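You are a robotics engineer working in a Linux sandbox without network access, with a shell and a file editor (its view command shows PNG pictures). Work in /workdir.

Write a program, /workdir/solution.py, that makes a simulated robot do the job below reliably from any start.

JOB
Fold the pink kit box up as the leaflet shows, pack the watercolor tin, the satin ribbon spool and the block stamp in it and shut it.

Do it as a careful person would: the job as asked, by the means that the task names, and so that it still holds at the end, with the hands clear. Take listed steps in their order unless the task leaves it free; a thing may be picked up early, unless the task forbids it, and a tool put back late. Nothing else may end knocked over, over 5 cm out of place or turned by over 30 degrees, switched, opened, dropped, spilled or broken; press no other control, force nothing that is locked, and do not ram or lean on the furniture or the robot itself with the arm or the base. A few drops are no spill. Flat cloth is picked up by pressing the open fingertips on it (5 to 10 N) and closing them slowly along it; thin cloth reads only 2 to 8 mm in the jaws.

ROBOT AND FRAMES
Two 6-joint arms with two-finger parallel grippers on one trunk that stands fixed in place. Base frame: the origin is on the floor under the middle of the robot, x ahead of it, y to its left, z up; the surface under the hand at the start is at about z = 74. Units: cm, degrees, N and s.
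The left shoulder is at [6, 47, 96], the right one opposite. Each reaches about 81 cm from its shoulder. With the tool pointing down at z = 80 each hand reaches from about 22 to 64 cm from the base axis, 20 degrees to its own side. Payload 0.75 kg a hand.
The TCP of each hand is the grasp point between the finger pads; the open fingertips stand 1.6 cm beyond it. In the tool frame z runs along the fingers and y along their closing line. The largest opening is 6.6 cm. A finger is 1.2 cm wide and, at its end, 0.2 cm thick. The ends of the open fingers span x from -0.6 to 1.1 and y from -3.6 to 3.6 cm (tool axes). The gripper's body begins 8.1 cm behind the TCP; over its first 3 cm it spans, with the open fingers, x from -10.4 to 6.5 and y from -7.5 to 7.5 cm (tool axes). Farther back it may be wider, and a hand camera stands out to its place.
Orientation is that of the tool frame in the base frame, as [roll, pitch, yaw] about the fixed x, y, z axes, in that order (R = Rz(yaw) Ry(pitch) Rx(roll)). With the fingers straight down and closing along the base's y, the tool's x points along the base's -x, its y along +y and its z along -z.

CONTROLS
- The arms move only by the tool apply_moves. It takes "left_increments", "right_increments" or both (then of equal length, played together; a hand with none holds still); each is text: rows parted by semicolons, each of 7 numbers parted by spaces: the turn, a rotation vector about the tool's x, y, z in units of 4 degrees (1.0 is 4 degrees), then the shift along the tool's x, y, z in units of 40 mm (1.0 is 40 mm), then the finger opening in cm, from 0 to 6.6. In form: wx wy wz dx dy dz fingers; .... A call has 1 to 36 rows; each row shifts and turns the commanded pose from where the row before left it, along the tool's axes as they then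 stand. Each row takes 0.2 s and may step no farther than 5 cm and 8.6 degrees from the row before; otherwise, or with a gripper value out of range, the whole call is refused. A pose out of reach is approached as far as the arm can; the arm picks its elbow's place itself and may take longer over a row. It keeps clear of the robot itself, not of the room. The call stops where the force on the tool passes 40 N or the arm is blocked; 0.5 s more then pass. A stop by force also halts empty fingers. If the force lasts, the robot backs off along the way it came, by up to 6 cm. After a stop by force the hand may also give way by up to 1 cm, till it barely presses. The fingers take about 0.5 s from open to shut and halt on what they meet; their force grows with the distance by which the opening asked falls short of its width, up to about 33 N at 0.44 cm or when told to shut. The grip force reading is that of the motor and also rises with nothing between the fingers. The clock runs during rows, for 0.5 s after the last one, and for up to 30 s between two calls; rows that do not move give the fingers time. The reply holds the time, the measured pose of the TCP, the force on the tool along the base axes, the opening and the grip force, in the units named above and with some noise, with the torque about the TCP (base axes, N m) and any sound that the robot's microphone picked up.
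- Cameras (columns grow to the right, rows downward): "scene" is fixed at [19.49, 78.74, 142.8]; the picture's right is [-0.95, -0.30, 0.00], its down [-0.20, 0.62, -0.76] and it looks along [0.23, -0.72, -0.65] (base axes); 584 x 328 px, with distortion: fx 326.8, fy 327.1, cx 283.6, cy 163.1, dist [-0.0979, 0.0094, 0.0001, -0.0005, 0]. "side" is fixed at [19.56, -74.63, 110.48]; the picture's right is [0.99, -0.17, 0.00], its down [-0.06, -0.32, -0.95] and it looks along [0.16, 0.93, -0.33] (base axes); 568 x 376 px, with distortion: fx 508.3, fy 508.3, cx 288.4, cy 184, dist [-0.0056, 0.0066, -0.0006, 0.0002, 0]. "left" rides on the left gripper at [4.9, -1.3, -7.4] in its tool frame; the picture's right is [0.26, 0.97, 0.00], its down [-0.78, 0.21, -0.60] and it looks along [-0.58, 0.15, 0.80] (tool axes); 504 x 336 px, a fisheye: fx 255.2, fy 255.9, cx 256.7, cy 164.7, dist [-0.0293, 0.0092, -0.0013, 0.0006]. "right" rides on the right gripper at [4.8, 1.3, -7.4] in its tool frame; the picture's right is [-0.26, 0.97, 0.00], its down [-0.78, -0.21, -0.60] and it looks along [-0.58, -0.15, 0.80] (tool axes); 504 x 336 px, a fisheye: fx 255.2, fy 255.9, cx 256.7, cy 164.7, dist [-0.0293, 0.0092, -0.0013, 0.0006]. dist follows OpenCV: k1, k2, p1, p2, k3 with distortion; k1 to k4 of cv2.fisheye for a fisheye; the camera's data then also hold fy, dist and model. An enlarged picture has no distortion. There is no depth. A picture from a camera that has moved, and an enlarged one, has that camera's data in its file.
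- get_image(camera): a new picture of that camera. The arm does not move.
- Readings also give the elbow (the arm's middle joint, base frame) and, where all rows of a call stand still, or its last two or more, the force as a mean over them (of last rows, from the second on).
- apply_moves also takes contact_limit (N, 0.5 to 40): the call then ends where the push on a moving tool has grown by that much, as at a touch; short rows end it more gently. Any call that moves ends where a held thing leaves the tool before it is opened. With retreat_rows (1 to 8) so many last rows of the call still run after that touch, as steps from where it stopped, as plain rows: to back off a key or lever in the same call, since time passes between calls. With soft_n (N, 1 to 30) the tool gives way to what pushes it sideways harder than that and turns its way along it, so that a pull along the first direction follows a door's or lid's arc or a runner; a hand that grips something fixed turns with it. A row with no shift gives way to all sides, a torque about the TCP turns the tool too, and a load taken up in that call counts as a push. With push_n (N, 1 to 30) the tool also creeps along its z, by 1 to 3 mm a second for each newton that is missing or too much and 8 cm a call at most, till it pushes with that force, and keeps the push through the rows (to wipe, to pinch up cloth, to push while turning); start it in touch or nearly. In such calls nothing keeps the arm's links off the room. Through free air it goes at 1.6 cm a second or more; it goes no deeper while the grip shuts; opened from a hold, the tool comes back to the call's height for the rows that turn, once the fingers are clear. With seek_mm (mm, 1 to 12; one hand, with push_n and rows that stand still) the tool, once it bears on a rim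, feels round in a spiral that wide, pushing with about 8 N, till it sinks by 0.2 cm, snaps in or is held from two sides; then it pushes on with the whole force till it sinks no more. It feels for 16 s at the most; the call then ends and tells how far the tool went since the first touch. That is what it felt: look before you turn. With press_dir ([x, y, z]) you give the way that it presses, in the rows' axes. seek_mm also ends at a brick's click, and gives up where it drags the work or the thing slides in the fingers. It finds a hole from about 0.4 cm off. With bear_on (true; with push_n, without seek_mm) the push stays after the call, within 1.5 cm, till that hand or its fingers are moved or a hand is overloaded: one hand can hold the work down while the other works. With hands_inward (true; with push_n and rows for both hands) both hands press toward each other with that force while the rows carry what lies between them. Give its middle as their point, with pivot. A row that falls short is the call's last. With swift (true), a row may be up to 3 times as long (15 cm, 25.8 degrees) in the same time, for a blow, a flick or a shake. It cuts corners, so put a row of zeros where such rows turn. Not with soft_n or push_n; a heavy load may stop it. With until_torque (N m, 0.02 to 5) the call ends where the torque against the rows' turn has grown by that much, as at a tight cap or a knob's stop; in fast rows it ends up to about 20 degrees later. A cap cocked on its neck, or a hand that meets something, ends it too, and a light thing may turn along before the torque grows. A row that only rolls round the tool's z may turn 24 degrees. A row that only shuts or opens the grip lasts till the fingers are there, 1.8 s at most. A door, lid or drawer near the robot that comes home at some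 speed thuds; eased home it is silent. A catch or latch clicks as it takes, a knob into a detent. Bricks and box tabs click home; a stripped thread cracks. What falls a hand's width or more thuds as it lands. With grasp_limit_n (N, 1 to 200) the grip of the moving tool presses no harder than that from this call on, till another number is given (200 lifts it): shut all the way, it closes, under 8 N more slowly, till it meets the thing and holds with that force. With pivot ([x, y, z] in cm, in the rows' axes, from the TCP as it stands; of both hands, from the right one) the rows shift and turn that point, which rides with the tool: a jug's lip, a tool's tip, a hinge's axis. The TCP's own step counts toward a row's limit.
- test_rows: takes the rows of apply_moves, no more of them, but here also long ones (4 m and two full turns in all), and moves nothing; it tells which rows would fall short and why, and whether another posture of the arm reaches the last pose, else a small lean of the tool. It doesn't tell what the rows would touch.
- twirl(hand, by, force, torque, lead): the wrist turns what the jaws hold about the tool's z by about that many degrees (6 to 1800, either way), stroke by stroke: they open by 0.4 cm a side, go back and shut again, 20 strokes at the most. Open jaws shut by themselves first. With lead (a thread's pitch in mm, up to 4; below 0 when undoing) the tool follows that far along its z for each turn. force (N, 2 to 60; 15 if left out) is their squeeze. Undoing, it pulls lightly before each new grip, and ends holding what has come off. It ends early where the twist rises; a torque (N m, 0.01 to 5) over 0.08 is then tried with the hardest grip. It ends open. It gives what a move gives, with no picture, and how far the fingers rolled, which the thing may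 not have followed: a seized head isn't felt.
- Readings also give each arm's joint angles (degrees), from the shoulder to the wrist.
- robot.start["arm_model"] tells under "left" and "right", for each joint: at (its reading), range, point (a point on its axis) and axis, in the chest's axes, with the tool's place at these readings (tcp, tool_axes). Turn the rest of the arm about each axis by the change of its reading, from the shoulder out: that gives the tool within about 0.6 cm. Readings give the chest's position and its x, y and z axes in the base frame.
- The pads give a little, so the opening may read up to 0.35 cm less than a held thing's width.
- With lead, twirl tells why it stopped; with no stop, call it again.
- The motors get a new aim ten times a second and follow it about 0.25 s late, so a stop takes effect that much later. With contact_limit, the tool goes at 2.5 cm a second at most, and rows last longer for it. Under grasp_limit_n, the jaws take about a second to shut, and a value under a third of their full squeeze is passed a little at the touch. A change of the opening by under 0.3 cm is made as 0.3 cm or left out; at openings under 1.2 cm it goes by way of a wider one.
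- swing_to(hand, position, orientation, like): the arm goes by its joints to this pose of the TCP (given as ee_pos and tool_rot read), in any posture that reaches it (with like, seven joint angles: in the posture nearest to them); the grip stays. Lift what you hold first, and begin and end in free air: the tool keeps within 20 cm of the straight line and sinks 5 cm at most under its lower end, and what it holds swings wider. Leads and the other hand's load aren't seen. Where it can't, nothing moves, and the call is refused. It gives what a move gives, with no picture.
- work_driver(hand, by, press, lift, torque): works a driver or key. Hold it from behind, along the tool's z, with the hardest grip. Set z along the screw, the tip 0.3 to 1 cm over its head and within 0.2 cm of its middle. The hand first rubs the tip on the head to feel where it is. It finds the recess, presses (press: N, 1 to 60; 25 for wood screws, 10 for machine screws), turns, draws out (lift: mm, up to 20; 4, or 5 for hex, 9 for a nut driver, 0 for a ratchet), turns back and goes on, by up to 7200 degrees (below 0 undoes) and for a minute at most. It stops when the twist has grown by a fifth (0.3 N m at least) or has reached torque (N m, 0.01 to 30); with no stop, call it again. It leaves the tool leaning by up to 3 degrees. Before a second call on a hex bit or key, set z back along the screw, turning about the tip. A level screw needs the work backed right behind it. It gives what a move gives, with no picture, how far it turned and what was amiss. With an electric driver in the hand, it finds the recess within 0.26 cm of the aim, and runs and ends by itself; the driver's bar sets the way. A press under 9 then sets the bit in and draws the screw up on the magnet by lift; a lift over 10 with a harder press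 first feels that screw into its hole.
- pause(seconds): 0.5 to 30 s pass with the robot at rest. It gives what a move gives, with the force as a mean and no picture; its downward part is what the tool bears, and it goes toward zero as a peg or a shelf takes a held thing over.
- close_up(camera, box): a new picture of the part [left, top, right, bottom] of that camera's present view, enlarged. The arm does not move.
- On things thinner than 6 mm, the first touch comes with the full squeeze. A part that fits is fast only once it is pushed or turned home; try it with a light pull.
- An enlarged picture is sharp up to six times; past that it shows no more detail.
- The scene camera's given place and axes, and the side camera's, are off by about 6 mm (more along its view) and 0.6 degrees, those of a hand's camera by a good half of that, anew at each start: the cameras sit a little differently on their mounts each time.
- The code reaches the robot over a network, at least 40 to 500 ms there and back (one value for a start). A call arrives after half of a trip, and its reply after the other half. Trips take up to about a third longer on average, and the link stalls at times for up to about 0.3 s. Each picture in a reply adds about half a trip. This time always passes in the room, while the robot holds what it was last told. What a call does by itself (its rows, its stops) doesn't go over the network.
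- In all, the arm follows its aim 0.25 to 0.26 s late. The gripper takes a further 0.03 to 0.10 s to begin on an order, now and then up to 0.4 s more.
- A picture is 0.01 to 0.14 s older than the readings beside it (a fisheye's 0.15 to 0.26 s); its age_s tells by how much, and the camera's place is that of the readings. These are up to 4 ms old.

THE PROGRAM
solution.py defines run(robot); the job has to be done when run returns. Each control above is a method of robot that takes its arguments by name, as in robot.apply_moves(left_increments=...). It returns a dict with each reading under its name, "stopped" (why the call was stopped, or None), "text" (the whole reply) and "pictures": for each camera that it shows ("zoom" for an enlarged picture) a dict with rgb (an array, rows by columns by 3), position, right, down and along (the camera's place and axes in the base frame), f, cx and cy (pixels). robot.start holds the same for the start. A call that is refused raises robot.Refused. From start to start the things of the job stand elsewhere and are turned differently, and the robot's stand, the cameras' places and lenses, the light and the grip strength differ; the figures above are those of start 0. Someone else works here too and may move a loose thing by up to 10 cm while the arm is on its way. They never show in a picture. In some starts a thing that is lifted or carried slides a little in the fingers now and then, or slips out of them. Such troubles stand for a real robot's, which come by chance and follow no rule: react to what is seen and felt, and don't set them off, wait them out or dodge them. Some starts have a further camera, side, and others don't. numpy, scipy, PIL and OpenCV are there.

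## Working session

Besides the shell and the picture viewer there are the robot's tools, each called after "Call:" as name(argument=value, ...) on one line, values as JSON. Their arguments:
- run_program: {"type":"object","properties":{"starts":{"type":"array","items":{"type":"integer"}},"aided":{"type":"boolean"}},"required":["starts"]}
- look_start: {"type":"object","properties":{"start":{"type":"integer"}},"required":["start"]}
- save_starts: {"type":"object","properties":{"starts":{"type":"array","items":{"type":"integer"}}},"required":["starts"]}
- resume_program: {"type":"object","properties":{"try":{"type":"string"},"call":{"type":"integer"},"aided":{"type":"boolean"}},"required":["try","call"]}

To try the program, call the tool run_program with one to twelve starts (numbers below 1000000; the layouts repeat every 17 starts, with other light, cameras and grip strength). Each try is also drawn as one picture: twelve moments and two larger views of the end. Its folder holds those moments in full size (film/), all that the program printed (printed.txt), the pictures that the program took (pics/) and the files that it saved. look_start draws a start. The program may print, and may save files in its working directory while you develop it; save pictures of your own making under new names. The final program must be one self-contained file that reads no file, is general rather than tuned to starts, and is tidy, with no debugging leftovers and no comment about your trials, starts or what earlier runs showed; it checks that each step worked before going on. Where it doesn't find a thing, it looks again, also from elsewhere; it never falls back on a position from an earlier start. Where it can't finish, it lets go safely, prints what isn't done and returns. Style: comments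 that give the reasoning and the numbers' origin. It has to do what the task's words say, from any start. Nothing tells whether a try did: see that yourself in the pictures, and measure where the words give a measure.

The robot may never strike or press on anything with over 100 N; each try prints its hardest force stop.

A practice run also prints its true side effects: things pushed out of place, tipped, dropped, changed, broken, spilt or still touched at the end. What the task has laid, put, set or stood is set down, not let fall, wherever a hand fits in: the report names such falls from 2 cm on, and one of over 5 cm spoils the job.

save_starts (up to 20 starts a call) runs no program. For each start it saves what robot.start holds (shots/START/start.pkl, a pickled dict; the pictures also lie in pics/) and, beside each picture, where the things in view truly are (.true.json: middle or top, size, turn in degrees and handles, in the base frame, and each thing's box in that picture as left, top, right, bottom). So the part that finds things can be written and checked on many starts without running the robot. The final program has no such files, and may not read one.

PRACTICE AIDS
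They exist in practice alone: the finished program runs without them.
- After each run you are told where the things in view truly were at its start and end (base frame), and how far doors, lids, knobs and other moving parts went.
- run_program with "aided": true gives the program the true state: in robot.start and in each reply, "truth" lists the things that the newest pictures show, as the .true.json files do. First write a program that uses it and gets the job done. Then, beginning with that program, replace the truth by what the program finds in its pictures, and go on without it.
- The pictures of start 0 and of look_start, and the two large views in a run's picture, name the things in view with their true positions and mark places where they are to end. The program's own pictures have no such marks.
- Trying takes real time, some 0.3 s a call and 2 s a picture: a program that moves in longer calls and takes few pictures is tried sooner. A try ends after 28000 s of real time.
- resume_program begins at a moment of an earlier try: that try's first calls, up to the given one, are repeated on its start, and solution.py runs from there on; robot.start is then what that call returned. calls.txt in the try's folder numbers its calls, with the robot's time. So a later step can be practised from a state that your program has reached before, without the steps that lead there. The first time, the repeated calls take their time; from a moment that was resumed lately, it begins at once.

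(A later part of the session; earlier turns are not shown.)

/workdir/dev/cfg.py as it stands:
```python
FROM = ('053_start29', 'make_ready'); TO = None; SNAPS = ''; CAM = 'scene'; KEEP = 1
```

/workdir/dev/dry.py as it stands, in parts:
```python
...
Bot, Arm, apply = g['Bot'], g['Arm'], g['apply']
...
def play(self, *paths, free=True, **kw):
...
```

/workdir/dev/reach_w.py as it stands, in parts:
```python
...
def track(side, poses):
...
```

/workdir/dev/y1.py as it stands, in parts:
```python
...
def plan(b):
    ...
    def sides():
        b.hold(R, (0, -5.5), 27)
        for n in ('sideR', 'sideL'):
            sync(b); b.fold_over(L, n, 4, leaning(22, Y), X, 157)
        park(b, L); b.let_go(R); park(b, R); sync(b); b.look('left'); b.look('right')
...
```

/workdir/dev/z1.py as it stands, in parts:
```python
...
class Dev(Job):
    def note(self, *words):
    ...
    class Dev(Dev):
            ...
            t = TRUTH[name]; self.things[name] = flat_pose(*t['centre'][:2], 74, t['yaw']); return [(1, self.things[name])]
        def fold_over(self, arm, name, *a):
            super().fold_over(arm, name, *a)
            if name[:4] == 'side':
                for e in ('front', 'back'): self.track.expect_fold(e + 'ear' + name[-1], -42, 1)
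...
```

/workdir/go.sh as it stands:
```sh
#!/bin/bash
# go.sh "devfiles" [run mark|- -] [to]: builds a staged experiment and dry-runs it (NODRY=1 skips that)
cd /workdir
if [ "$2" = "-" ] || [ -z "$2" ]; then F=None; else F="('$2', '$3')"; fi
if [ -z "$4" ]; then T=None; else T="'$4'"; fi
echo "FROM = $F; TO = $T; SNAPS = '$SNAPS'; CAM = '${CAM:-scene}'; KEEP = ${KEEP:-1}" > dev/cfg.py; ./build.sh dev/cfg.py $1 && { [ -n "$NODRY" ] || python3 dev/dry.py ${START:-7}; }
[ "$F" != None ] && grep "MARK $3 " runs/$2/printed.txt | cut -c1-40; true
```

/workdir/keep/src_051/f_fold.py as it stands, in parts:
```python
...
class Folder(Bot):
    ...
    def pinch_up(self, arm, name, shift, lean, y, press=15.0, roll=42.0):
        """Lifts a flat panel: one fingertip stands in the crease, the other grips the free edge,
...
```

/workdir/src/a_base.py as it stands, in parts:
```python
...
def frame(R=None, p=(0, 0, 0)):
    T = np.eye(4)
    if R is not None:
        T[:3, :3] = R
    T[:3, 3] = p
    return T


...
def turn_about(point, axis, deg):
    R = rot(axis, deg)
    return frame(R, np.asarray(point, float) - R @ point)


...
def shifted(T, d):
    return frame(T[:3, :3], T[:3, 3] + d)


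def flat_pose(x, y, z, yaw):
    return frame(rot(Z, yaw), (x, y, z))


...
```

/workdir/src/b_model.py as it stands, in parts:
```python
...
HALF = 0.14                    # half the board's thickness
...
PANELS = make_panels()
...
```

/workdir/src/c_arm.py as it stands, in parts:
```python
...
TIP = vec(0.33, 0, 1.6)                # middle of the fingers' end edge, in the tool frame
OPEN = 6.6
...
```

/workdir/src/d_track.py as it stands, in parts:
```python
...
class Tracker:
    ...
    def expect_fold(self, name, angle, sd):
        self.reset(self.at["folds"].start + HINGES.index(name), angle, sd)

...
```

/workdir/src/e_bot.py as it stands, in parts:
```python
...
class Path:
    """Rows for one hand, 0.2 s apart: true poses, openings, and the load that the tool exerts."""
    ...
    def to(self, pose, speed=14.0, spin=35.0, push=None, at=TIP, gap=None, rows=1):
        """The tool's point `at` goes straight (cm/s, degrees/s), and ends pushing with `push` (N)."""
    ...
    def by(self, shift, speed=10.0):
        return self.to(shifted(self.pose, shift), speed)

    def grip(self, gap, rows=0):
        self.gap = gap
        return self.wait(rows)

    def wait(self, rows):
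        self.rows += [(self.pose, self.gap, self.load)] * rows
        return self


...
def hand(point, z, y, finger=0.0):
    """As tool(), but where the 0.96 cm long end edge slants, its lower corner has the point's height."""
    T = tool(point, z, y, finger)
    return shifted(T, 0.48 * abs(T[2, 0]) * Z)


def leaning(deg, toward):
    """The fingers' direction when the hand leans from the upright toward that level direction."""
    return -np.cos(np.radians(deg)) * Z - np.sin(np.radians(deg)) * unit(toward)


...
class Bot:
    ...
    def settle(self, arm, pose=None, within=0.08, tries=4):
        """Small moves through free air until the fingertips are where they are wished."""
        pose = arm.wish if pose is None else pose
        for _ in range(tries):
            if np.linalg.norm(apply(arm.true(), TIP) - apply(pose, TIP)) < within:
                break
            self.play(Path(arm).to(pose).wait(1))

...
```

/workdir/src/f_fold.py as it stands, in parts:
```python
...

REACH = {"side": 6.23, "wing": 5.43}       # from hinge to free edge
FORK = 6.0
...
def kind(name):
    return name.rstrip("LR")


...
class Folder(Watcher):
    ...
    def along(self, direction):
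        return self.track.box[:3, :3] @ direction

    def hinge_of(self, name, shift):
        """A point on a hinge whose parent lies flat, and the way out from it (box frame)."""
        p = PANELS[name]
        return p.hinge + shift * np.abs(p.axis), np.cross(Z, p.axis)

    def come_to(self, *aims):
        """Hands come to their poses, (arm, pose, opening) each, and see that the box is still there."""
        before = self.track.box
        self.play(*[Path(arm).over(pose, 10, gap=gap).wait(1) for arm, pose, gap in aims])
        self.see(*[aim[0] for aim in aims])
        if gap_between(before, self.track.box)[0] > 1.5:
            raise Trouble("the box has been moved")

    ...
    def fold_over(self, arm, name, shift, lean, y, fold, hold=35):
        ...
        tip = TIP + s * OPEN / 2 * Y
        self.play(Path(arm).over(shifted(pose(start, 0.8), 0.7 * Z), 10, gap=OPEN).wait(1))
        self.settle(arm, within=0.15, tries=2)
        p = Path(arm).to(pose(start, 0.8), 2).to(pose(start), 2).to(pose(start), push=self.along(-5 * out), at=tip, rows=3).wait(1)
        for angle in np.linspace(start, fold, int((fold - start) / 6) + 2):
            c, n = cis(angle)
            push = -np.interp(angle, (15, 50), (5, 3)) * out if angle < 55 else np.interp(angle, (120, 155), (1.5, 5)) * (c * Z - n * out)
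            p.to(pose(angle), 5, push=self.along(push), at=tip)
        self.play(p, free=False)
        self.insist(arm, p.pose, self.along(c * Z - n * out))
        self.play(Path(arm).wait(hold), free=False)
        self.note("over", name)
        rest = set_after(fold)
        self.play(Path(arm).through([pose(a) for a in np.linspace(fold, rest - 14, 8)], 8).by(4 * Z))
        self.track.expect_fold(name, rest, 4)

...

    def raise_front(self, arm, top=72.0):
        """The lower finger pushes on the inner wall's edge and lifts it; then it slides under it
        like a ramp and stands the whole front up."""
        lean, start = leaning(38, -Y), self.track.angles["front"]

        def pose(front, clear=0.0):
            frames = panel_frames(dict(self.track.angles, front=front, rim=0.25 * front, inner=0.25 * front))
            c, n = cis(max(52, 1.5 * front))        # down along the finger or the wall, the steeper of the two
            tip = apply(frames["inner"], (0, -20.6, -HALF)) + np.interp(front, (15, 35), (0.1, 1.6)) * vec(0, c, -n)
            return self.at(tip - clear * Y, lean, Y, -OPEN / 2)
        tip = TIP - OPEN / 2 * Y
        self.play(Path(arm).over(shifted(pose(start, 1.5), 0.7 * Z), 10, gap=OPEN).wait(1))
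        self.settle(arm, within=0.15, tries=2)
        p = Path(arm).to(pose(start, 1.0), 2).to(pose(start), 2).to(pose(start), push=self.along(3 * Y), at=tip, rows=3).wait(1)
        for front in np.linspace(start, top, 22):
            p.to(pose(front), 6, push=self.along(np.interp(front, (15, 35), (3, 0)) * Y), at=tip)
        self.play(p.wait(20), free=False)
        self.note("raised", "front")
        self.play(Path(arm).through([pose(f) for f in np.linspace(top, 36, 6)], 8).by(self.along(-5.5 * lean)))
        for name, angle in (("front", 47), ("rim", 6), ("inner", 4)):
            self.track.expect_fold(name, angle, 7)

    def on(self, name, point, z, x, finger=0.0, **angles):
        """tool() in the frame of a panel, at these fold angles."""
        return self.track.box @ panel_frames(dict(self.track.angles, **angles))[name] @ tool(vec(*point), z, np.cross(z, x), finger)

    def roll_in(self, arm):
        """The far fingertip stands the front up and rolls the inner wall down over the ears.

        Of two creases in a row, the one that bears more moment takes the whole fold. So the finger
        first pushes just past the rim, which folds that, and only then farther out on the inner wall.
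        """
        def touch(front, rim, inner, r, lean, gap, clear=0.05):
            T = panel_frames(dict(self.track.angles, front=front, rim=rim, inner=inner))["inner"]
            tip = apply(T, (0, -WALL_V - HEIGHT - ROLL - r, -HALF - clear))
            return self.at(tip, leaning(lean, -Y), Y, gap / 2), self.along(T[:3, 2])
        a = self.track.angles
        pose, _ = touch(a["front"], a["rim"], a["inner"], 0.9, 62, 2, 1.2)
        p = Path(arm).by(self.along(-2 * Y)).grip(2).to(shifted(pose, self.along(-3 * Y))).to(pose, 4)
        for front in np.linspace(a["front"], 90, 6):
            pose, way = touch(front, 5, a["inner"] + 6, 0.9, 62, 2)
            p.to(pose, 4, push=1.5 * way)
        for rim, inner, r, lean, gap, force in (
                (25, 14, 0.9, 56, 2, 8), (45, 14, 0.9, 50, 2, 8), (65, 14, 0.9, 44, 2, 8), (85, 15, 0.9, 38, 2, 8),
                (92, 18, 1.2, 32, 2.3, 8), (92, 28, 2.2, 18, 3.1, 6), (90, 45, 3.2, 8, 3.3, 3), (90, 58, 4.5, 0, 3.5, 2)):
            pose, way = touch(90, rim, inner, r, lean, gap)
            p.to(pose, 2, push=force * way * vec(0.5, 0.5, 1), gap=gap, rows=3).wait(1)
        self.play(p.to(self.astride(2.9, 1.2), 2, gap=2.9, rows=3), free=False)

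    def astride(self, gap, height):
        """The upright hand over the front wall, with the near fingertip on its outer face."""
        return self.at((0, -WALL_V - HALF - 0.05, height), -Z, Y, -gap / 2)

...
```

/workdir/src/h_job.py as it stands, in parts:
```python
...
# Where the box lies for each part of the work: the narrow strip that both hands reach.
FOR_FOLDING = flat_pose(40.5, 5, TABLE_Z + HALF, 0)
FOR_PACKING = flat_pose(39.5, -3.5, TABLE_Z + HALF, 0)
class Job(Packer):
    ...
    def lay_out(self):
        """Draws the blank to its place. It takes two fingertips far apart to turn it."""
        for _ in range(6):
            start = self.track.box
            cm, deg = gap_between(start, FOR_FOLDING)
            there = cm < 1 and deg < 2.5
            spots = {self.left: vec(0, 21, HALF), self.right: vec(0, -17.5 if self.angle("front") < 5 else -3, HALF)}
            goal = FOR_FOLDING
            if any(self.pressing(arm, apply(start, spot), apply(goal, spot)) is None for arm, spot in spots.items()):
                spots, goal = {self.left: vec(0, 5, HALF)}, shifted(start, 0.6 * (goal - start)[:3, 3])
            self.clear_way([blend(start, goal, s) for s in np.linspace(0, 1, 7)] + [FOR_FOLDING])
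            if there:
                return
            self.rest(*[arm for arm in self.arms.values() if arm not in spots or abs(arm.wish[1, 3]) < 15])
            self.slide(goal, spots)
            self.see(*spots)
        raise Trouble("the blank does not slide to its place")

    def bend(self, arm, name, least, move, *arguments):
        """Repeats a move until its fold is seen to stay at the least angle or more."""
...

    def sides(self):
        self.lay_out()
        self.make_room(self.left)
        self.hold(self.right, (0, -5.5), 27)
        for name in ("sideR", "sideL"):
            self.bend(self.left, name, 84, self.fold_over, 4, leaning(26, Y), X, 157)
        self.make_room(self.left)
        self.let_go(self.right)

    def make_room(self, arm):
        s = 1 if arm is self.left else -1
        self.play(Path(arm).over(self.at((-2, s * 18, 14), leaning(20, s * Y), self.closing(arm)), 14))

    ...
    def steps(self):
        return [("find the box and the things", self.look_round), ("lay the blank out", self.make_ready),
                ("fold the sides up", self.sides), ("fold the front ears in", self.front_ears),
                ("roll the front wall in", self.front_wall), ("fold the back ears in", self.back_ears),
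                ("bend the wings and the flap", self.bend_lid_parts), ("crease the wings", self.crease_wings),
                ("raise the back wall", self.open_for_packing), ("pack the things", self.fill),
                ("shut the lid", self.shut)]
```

```bash
cd /workdir; python3 - <<'E'
s=open('src/f_fold.py').read(); o=open('keep/src_051/f_fold.py').read()
def part(s,a,b):
    i=s.index(a); return s[i:s.index(b,i)]
s=s.replace('REACH = {"side": 6.23, "wing": 5.43}','REACH = {"side": 6.23, "wing": 5.43, "inner": 5.98}')
pinch='''    def pinch_up(self, arm, name, shift, lean, y, roll=42.0):
        """Lifts a flat panel. The outer fingertip slides over the table till it pushes the free edge,
        which leaves the inner one just behind the crease. That presses down, the fingers shut on the
        panel's width, and the hand rolls about the crease."""
        hinge, out = self.hinge_of(name, shift)
        s, length, axis = np.sign(np.dot(y, out)), REACH[kind(name)], PANELS[name].axis
        span = min(length + 0.3, OPEN - 0.3) if length < 6.1 else OPEN
        outer, inner = TIP + s * span / 2 * Y, TIP - s * span / 2 * Y

        def at_edge(tilt, clear):
            edge = hinge + (length + clear) * out - HALF * Z
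            return self.track.box @ turn_about(edge, axis, -tilt) @ hand(edge, lean, y, s * span / 2)

        def rolled(angle, gap):
            return turn_about(apply(flat, inner), self.along(axis), angle) @ flat @ frame(p=-s * (span - gap) / 2 * Y)
        self.come_to((arm, shifted(at_edge(5, 0.8), 2.5 * Z), span))
        self.settle(arm, shifted(at_edge(5, 0.8), 0.7 * Z), within=0.15, tries=3)
        flat, held = at_edge(2, -0.35), span - 0.45         # 2 degrees: the board's thickness over the span
        p = Path(arm).to(at_edge(5, 0.8), 2).to(at_edge(5, -0.35), 2).wait(2)
        p.to(flat, at=outer, rows=3).to(flat, push=-15 * Z, at=inner, rows=4).wait(1)
        p.grip(length - 0.6).to(rolled(0, held), push=-15 * Z, at=inner, rows=3).wait(2)
        for angle in np.linspace(0, roll, 9)[1:]:
            p.to(rolled(angle, held), push=-15 * Z, at=inner)
        self.play(p.wait(12), free=False)
        self.note("pinch", name, arm.opening)
        p = Path(arm).grip(OPEN).to(rolled(roll, OPEN), rows=3).wait(1)
        self.play(p.by(3 * Z).to(shifted(rolled(0, OPEN), 7 * Z)))
        self.track.expect_fold(name, 19, 4)

'''
s=s.replace(part(s,"    def fold_over(self","        self.play(p, free=False)\n        self.insist"),pinch+part(o,"    def fold_over(self","        self.play(p, free=False)\n        self.insist"))
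s=s.replace(part(s,"    def raise_front(self","    def on(self"),part(o,"    def raise_front(self","    def on(self").rstrip()+'''
        for name, angle, sd in (("front", 47, 6), ("rim", 8, 4), ("inner", bent + 3, 4)):
            self.track.expect_fold(name, angle, sd)

''')
s=s.replace(part(s,"    def roll_in(self","    def astride(self"),part(o,"    def roll_in(self","    def astride(self"))
open('src/f_fold.py','w').write(s)
s=open('src/h_job.py').read()
s=s.replace("flat_pose(40.5, 5,","flat_pose(40, 5,")
s=s.replace(part(s,"    def sides(self","        self.make_room(self.left)\n        self.hold"),'''    def break_creases(self):
        self.lay_out()
        self.make_room(self.left)
        self.bend(self.right, "inner", 12, self.pinch_up, 0, leaning(8, -X), Y)
        self.make_room(self.right)
        self.bend(self.left, "sideR", 12, self.pinch_up, 4, leaning(18, Y), X)
        self.bend(self.left, "sideL", 12, self.pinch_up, 4, leaning(8, Y), X)

    def sides(self):
        self.lay_out()
''').replace("leaning(26, Y), X, 157","leaning(22, Y), X, 157")
s=s.replace('''("lay the blank out", self.make_ready),
''','''("lay the blank out", self.make_ready),
                ("break the creases", self.break_creases),
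''')
s=s.replace("there = cm < 1 and deg < 2.5","there = cm < 1.3 and deg < 3.5")
open('src/h_job.py','w').write(s)
E
SNAPS='' START=12 ./go.sh dev/z1.py | cut -c1-150
```

```text
  !! bend:1744/pinch_up:1247 limit 2.1 right row 27/40 q [ 58.  68.  40. -29. 102.  52.]
  !! bend:1744/pinch_up:1250 limit 2.5 right row 0/12 q [ 58.  68.  41. -29. 102.  53.]
  !! bend:1744/pinch_up:1247 step -35.7 left row 27/40 q [ 45.  41.  96. -80.  14.  31.]
  !! bend:1744/pinch_up:1250 step -40.3 left row 6/12 q [ 42.  37.  92. -24.  17. -25.]
  !! bend:1744/fold_ear:1304 hands 3.0 row 53/74
dry ok: 144 moves, 629 s
```

```bash
cd /workdir && sed -i 's/self.pinch_up, 4, leaning(18, Y), X/self.pinch_up, 5.5, leaning(12, Y), X/; s/self.pinch_up, 0, leaning(8, -X), Y/self.pinch_up, 0, leaning(12, -X), Y/; s/there = cm < 1.3 and deg < 3.5/there = cm < 1.0 and deg < 3.5/' src/h_job.py && sed -i 's/roll=42.0/roll=40.0/' src/f_fold.py && SNAPS='' START=12 ./go.sh dev/z1.py | cut -c1-150
```

```text
  !! bend:1744/pinch_up:1250 step -25.0 left row 6/12 q [ 43.  38.  89. -26.  25. -23.]
  !! bend:1744/fold_ear:1304 hands 3.0 row 53/74
dry ok: 144 moves, 628 s
```

Call:
run_program(starts=[29,26], aided=true)

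```text
start 29: the program ran to its end; ended at 390 s after 219 calls; force stops 0; side effects: kit box is still touched; picture: runs/056_start29/film.png
truly, at the start (base frame, cm): pink kit box middle [39.3, 3.6, 74.1], turned 22.0 degrees; watercolor tin middle [32.8, -27.0, 74.8], turned -84.0 degrees; pink kit box inside top [39.2, 3.8, 74.3], turned 22.0 degrees; satin ribbon spool middle [48.8, -31.2, 74.8], turned -88.0 degrees; block stamp middle [56.1, -22.3, 74.8], turned -140.0 degrees; pink kit box left side middle [28.3, -0.9, 74.1], turned to -0.0 degrees (shut 90.0, open 0.0); pink kit box back wall middle [35.1, 13.6, 74.1], turned to -0.0 degrees (shut 90.0, open 0.0); pink kit box left back ear middle [24.4, 8.6, 74.1], turned to 0.0 degrees (shut 90.0, open 0.0); pink kit box front wall middle [43.4, -6.4, 74.1], turned to -0.0 degrees (shut 90.0, open 0.0); pink kit box left front ear middle [32.3, -10.4, 74.1], turned to -0.0 degrees (shut 90.0, open 0.0); pink kit box right side middle [50.2, 8.1, 74.1], turned to -0.0 degrees (shut 90.0, open 0.0); pink kit box wall top middle [44.7, -9.6, 74.1], turned to -0.0 degrees (shut 90.0, open 0.0); pink kit box right back ear middle [46.3, 17.6, 74.1], turned to 0.0 degrees (shut 90.0, open 0.0); pink kit box inner wall middle [46.0, -12.8, 74.1], turned to -0.0 degrees (shut 90.0, open 0.0); pink kit box right front ear middle [54.1, -1.4, 74.1], turned to -0.0 degrees (shut 90.0, open 0.0); pink kit box lid middle [31.2, 23.1, 74.1], turned to -0.0 degrees (shut 90.0, open 0.0)
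truly, at the end (base frame, cm): pink kit box middle [40.3, 5.1, 74.1], turned 4.0 degrees; watercolor tin middle [32.8, -27.0, 74.8], turned -84.0 degrees; pink kit box inside top [40.3, 5.3, 74.3], turned 4.0 degrees; satin ribbon spool middle [48.8, -31.2, 74.8], turned -88.0 degrees; block stamp middle [56.1, -22.3, 74.8], turned -140.0 degrees; pink kit box back wall middle [39.5, 15.9, 74.2], turned to 0.0 degrees (shut 90.0, open 0.0); pink kit box inner wall middle [41.0, -3.8, 79.0], turned to 65.1 degrees (shut 90.0, open 0.0); pink kit box wall top middle [41.2, -7.1, 78.7], turned to 72.8 degrees (shut 90.0, open 0.0); pink kit box front wall middle [41.0, -4.9, 76.3], turned to 42.0 degrees (shut 90.0, open 0.0); pink kit box right side middle [49.2, 5.8, 77.3], turned to 84.1 degrees (shut 90.0, open 0.0); pink kit box left side middle [31.3, 4.5, 77.3], turned to 84.0 degrees (shut 90.0, open 0.0); pink kit box right back ear middle [50.3, 15.5, 77.1], turned to -37.6 degrees (shut 90.0, open 0.0); pink kit box left back ear middle [28.9, 14.0, 77.1], turned to -36.8 degrees (shut 90.0, open 0.0); pink kit box right front ear middle [51.9, -3.5, 77.1], turned to -42.8 degrees (shut 90.0, open 0.0); pink kit box left front ear middle [30.1, -5.2, 77.1], turned to -41.9 degrees (shut 90.0, open 0.0); pink kit box lid middle [38.7, 26.2, 74.2], turned to -0.0 degrees (shut 90.0, open 0.0)
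truly, parts that move: pink kit box left side turns from 90 (shut) to 0 (open) degrees: -0 at the start, -0 to 160.1 on the way, 84 at the end; pink kit box back wall turns from 90 (shut) to 0 (open) degrees: -0 at the start, -0 to 2.7 on the way, 0 at the end; pink kit box left back ear turns from 90 (shut) to 0 (open) degrees: 0 at the start, -74.6 to 0 on the way, -36.8 at the end; pink kit box front wall turns from 90 (shut) to 0 (open) degrees: -0 at the start, -0.7 to 85 on the way, 42 at the end; pink kit box left front ear turns from 90 (shut) to 0 (open) degrees: -0 at the start, -74.6 to -0 on the way, -41.9 at the end; pink kit box right side turns from 90 (shut) to 0 (open) degrees: -0 at the start, -0 to 160.5 on the way, 84.1 at the end; pink kit box wall top turns from 90 (shut) to 0 (open) degrees: -0 at the start, -2.7 to 126.5 on the way, 72.8 at the end; pink kit box right back ear turns from 90 (shut) to 0 (open) degrees: 0 at the start, -74 to 0.2 on the way, -37.6 at the end
[39.7, 5.2] 3.0 err [-0.06  0.07  0.09] sideR=16.5  
   . pinch sideL 5.9 box [40.2, 5.2, 74.1] 3.0 tilt 0 sideL=39.6
   see[127] 0.96 [40.3, 5.2] 3.0 err [-0.04  0.12  0.61] sideL=16.7  
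MARK break_creases call 127 t=180.7 box [40.3, 5.2, 74.2] 3.0 tilt 0 
   see[139] 0.96 [40.2, 4.8] 0.0 err [-0.06  0.09  0.5 ] front=-0.7 rim=-1.4 inner=13.3  
   . over sideR box [39.8, 4.7, 74.1] 2.0 tilt 0 sideR=160.5 frontearR=-76.0 backearR=-74.0 front=0.1
   see[155] 0.84 [39.8, 4.7] 2.0 err [ 0.03  0.14 -0.02] sideR=95.0 frontearR=-42.4 backearR=-41.4 !! frontearR 0 not -42, backearR 0 not -41
   . over sideL box [39.9, 4.6, 74.1] 1.0 tilt 0 sideL=160.1 frontearL=-74.6 backearL=-74.6
   see[162] 0.74 [39.9, 4.6] 1.0 err [-0.    0.15  0.5 ] sideL=94.4 frontearL=-41.6 backearL=-41.5 !! frontearL 0 not -42, backearL 0 not -42, frontearR 0 not -42, backearR 0 not -41
MARK sides call 164 t=258.1 box [39.9, 4.7, 74.2] 1.0 tilt 0 
   see[169] 0.75 [39.9, 4.7] 1.0 err [0.03 0.08 0.53]  !! frontearL 0 not -42, backearL 0 not -42, frontearR 0 not -42, backearR 0 not -41
   . ear frontearR 2.23 box [40.8, 5.1, 74.1] 6.0 tilt 0 sideR=83.1
   see[180] 0.69 [40.8, 5.1] 7.0 err [ 0.17  0.15 -0.3 ] frontearR=-39.5 backearR=-38.9 !! frontearL 0 not -42, backearL 0 not -42, frontearR 90 not -40, backearR 0 not -39
   . ear frontearL 2.12 box [40.7, 5.1, 74.1] 6.0 tilt 0 sideL=82.9
   see[189] 0.72 [40.3, 4.9] 5.0 err [ 0.09  0.09 -0.35] frontearL=-38.7 backearL=-36.1 !! frontearL 90 not -39, backearL 0 not -36, backearR 0 not -39
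MARK front_ears call 189 t=319.1 box [40.3, 4.9, 74.1] 5.0 tilt 0 
   . raised front box [40.3, 4.9, 74.1] 5.0 tilt 0 frontearL=-39.7 front=78.5 rim=7.4 inner=28.0
   see[197] 0.75 [40.3, 4.9] 5.0 err [ 0.14 -0.01 -0.46] front=41.4 rim=1.4 inner=18.5 !! backearL 0 not -36, frontearR 81 not -40, backearR 0 not -39, rim 10 not 1, inner 10 not 18
   [206] STOP stopped in row 10 (right hand): the held thing left the tool; the commanded pose is now th [-2.2, 2.2, 2.8] [-1.3, -2.1, 0.3]
   [207] STOP stopped in row 2 (right hand): the held thing left the tool; the commanded pose is now the [-2.8, 1.0, 2.3] [5.8, 5.8, -0.6]
TROUBLE front_wall the tabs do not click home box [40.3, 5.1, 74.1] 4.0 tilt 0 sideL=84.0 frontearL=-41.9 sideR=84.1 frontearR=-42.8 backearR=-37.6 rim=72.8 inner=65.1
   left tip [0.12 5.24 0.39] gap 0.0 F [ 0.8 -1.9  8.2] q [ 35.  38. 104.  64.  29.  80.]
   right tip [-0.25 -7.17  8.17] gap 0.0 F [ 0.   0.3 -6.5] q [48. 43. 67. 12. 62. 34.]

start 26: the program ran to its end; ended at 237 s after 155 calls; force stops 0; side effects: none; picture: runs/056_start26/film.png
truly, at the start (base frame, cm): pink kit box middle [38.5, 2.1, 74.1], turned -38.0 degrees; watercolor tin middle [35.9, -26.5, 74.8], turned -33.0 degrees; pink kit box inside top [38.6, 2.2, 74.3], turned -38.0 degrees; satin ribbon spool middle [51.9, -19.0, 74.8], turned -34.0 degrees; block stamp middle [49.0, -33.2, 74.8], turned 159.0 degrees; pink kit box left side middle [29.2, 9.5, 74.1], turned to -0.0 degrees (shut 90.0, open 0.0); pink kit box left front ear middle [22.9, 1.4, 74.1], turned to -0.0 degrees (shut 90.0, open 0.0); pink kit box front wall middle [31.8, -6.4, 74.1], turned to -0.0 degrees (shut 90.0, open 0.0); pink kit box right front ear middle [41.3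, -13.3, 74.1], turned to -0.0 degrees (shut 90.0, open 0.0); pink kit box wall top middle [29.6, -9.1, 74.1], turned to -0.0 degrees (shut 90.0, open 0.0); pink kit box inner wall middle [27.4, -11.8, 74.1], turned to -0.0 degrees (shut 90.0, open 0.0); pink kit box left back ear middle [35.6, 17.5, 74.1], turned to 0.0 degrees (shut 90.0, open 0.0); pink kit box back wall middle [45.2, 10.6, 74.1], turned to -0.0 degrees (shut 90.0, open 0.0); pink kit box right side middle [47.7, -5.2, 74.1], turned to -0.0 degrees (shut 90.0, open 0.0); pink kit box right back ear middle [54.1, 2.8, 74.1], turned to 0.0 degrees (shut 90.0, open 0.0); pink kit box left lid wing middle [43.6, 25.5, 74.1], turned to 0.0 degrees (shut 90.0, open 0.0)
truly, at the end (base frame, cm): pink kit box middle [38.3, 6.5, 74.2], turned -1.0 degrees; watercolor tin middle [35.9, -26.5, 74.8], turned -33.0 degrees; pink kit box inside top [38.3, 6.7, 74.3], turned -1.0 degrees; satin ribbon spool middle [47.1, -24.2, 74.8], turned -34.0 degrees; block stamp middle [49.0, -33.2, 74.8], turned 159.0 degrees; pink kit box right back ear middle [50.3, 16.6, 74.4], turned to 0.2 degrees (shut 90.0, open 0.0); pink kit box right side middle [50.1, 6.4, 74.4], turned to 4.5 degrees (shut 90.0, open 0.0); pink kit box inner wall middle [38.1, -11.1, 75.0], turned to 16.3 degrees (shut 90.0, open 0.0); pink kit box back wall middle [38.5, 17.3, 74.2], turned to -0.0 degrees (shut 90.0, open 0.0); pink kit box wall top middle [38.2, -7.8, 74.2], turned to -0.1 degrees (shut 90.0, open 0.0); pink kit box right front ear middle [50.0, -3.9, 74.4], turned to 0.0 degrees (shut 90.0, open 0.0); pink kit box front wall middle [38.2, -4.3, 74.2], turned to 0.0 degrees (shut 90.0, open 0.0); pink kit box right lid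 wing middle [49.2, 27.9, 74.2], turned to 0.0 degrees (shut 90.0, open 0.0); pink kit box lid middle [38.6, 27.6, 74.1], turned to 0.0 degrees (shut 90.0, open 0.0); pink kit box left front ear middle [26.4, -3.6, 74.2], turned to 0.0 degrees (shut 90.0, open 0.0); box leaflet middle [75.6, 16.7, 87.3], turned -85.0 degrees
truly, parts that move: pink kit box left side turns from 90 (shut) to 0 (open) degrees: -0 at the start, -0 to -0 on the way, 0 at the end; pink kit box left front ear turns from 90 (shut) to 0 (open) degrees: -0 at the start, -0 to -0 on the way, 0 at the end; pink kit box front wall turns from 90 (shut) to 0 (open) degrees: -0 at the start, -0.1 to -0 on the way, 0 at the end; pink kit box right front ear turns from 90 (shut) to 0 (open) degrees: -0 at the start, -0 to -0 on the way, 0 at the end; pink kit box wall top turns from 90 (shut) to 0 (open) degrees: -0 at the start, -0.2 to 1.3 on the way, -0.1 at the end; pink kit box inner wall turns from 90 (shut) to 0 (open) degrees: -0 at the start, -0 to 38.7 on the way, 16.3 at the end; pink kit box left back ear turns from 90 (shut) to 0 (open) degrees: 0 at the start, 0 to 0 on the way, 0 at the end; pink kit box back wall turns from 90 (shut) to 0 (open) degrees: -0 at the start, -0 to 0.1 on the way, -0 at the end
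MARK look_round call 42 t=67.4 box [38.5, 2.1, 74.1] -38.0 tilt 0 
   move right spool [ 51.67 -18.97] lean 0 -> [ 47. -24.] 0 ([47.1, -24.2, 74.8], -34.0, 0)
MARK make_ready call 103 t=149.0 box [40.5, 5.4, 74.2] -3.0 tilt 0 
   . pinch inner 5.85 box [40.5, 5.8, 74.2] -2.0 tilt 0 rim=1.3 inner=38.7
   see[116] 0.98 [40.5, 5.9] -2.0 err [-0.19 -0.05 -0.1 ] rim=-0.1 inner=16.4  
   . pinch sideR 5.4 box [39.8, 6.2, 74.1] -1.0 tilt 0 
   . pinch sideR 5.43 box [39.1, 6.3, 74.1] -1.0 tilt 0 
   . pinch sideR 5.47 box [38.5, 6.5, 74.1] -1.0 tilt 0 sideR=4.0
TROUBLE break_creases the fold sideR does not stay box [38.3, 6.5, 74.2] -1.0 tilt 0 
   left tip [11.96  5.31  6.97] gap 6.57 F [-12.9   8.    0.5] q [ 35.  48.  59.  11.  68. -58.]
   right tip [ -0.21 -18.53  14.67] gap 6.6 F [ 1.   1.2 -0.1] q [ 41.  17. 100.  20.  48. -61.]
```

```bash
cd /workdir && ls && wc -l src/*.py dev/*.py
```

```text
build.sh
dev
go.sh
keep
m.sh
pics
runs
shots
solution.py
src
start0
   198 src/a_base.py
   103 src/b_model.py
   162 src/c_arm.py
   285 src/d_track.py
    75 src/d_x_things.py
   143 src/e_bot.py
   166 src/e_see.py
   370 src/f_fold.py
   170 src/g_pack.py
   185 src/h_job.py
    22 dev/an_cal.py
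    34 dev/an_cal2.py
    27 dev/an_cal3.py
     9 dev/an_k.py
    14 dev/body.py
     1 dev/cfg.py
    27 dev/common.py
    58 dev/dry.py
    14 dev/fing0.py
    61 dev/fing1.py
    52 dev/fit0.py
    16 dev/geo0.py
    38 dev/holdopt.py
    98 dev/hook.py
    13 dev/it0.py
    12 dev/it1.py
    11 dev/lay.py
    15 dev/mont.py
    12 dev/plan_view.py
    30 dev/reach_w.py
    31 dev/reach_w2.py
    30 dev/reach_w3.py
    14 dev/rect0.py
    14 dev/v0.py
    16 dev/v1.py
    19 dev/v2.py
    31 dev/x1.py
    28 dev/x2.py
    18 dev/x3.py
    28 dev/x4.py
    48 dev/x5.py
    28 dev/x6.py
    51 dev/x_cal.py
    93 dev/y1.py
    38 dev/y2.py
    28 dev/y2_roll.py
    53 dev/z1.py
    28 dev/z2.py
  3017 total
```

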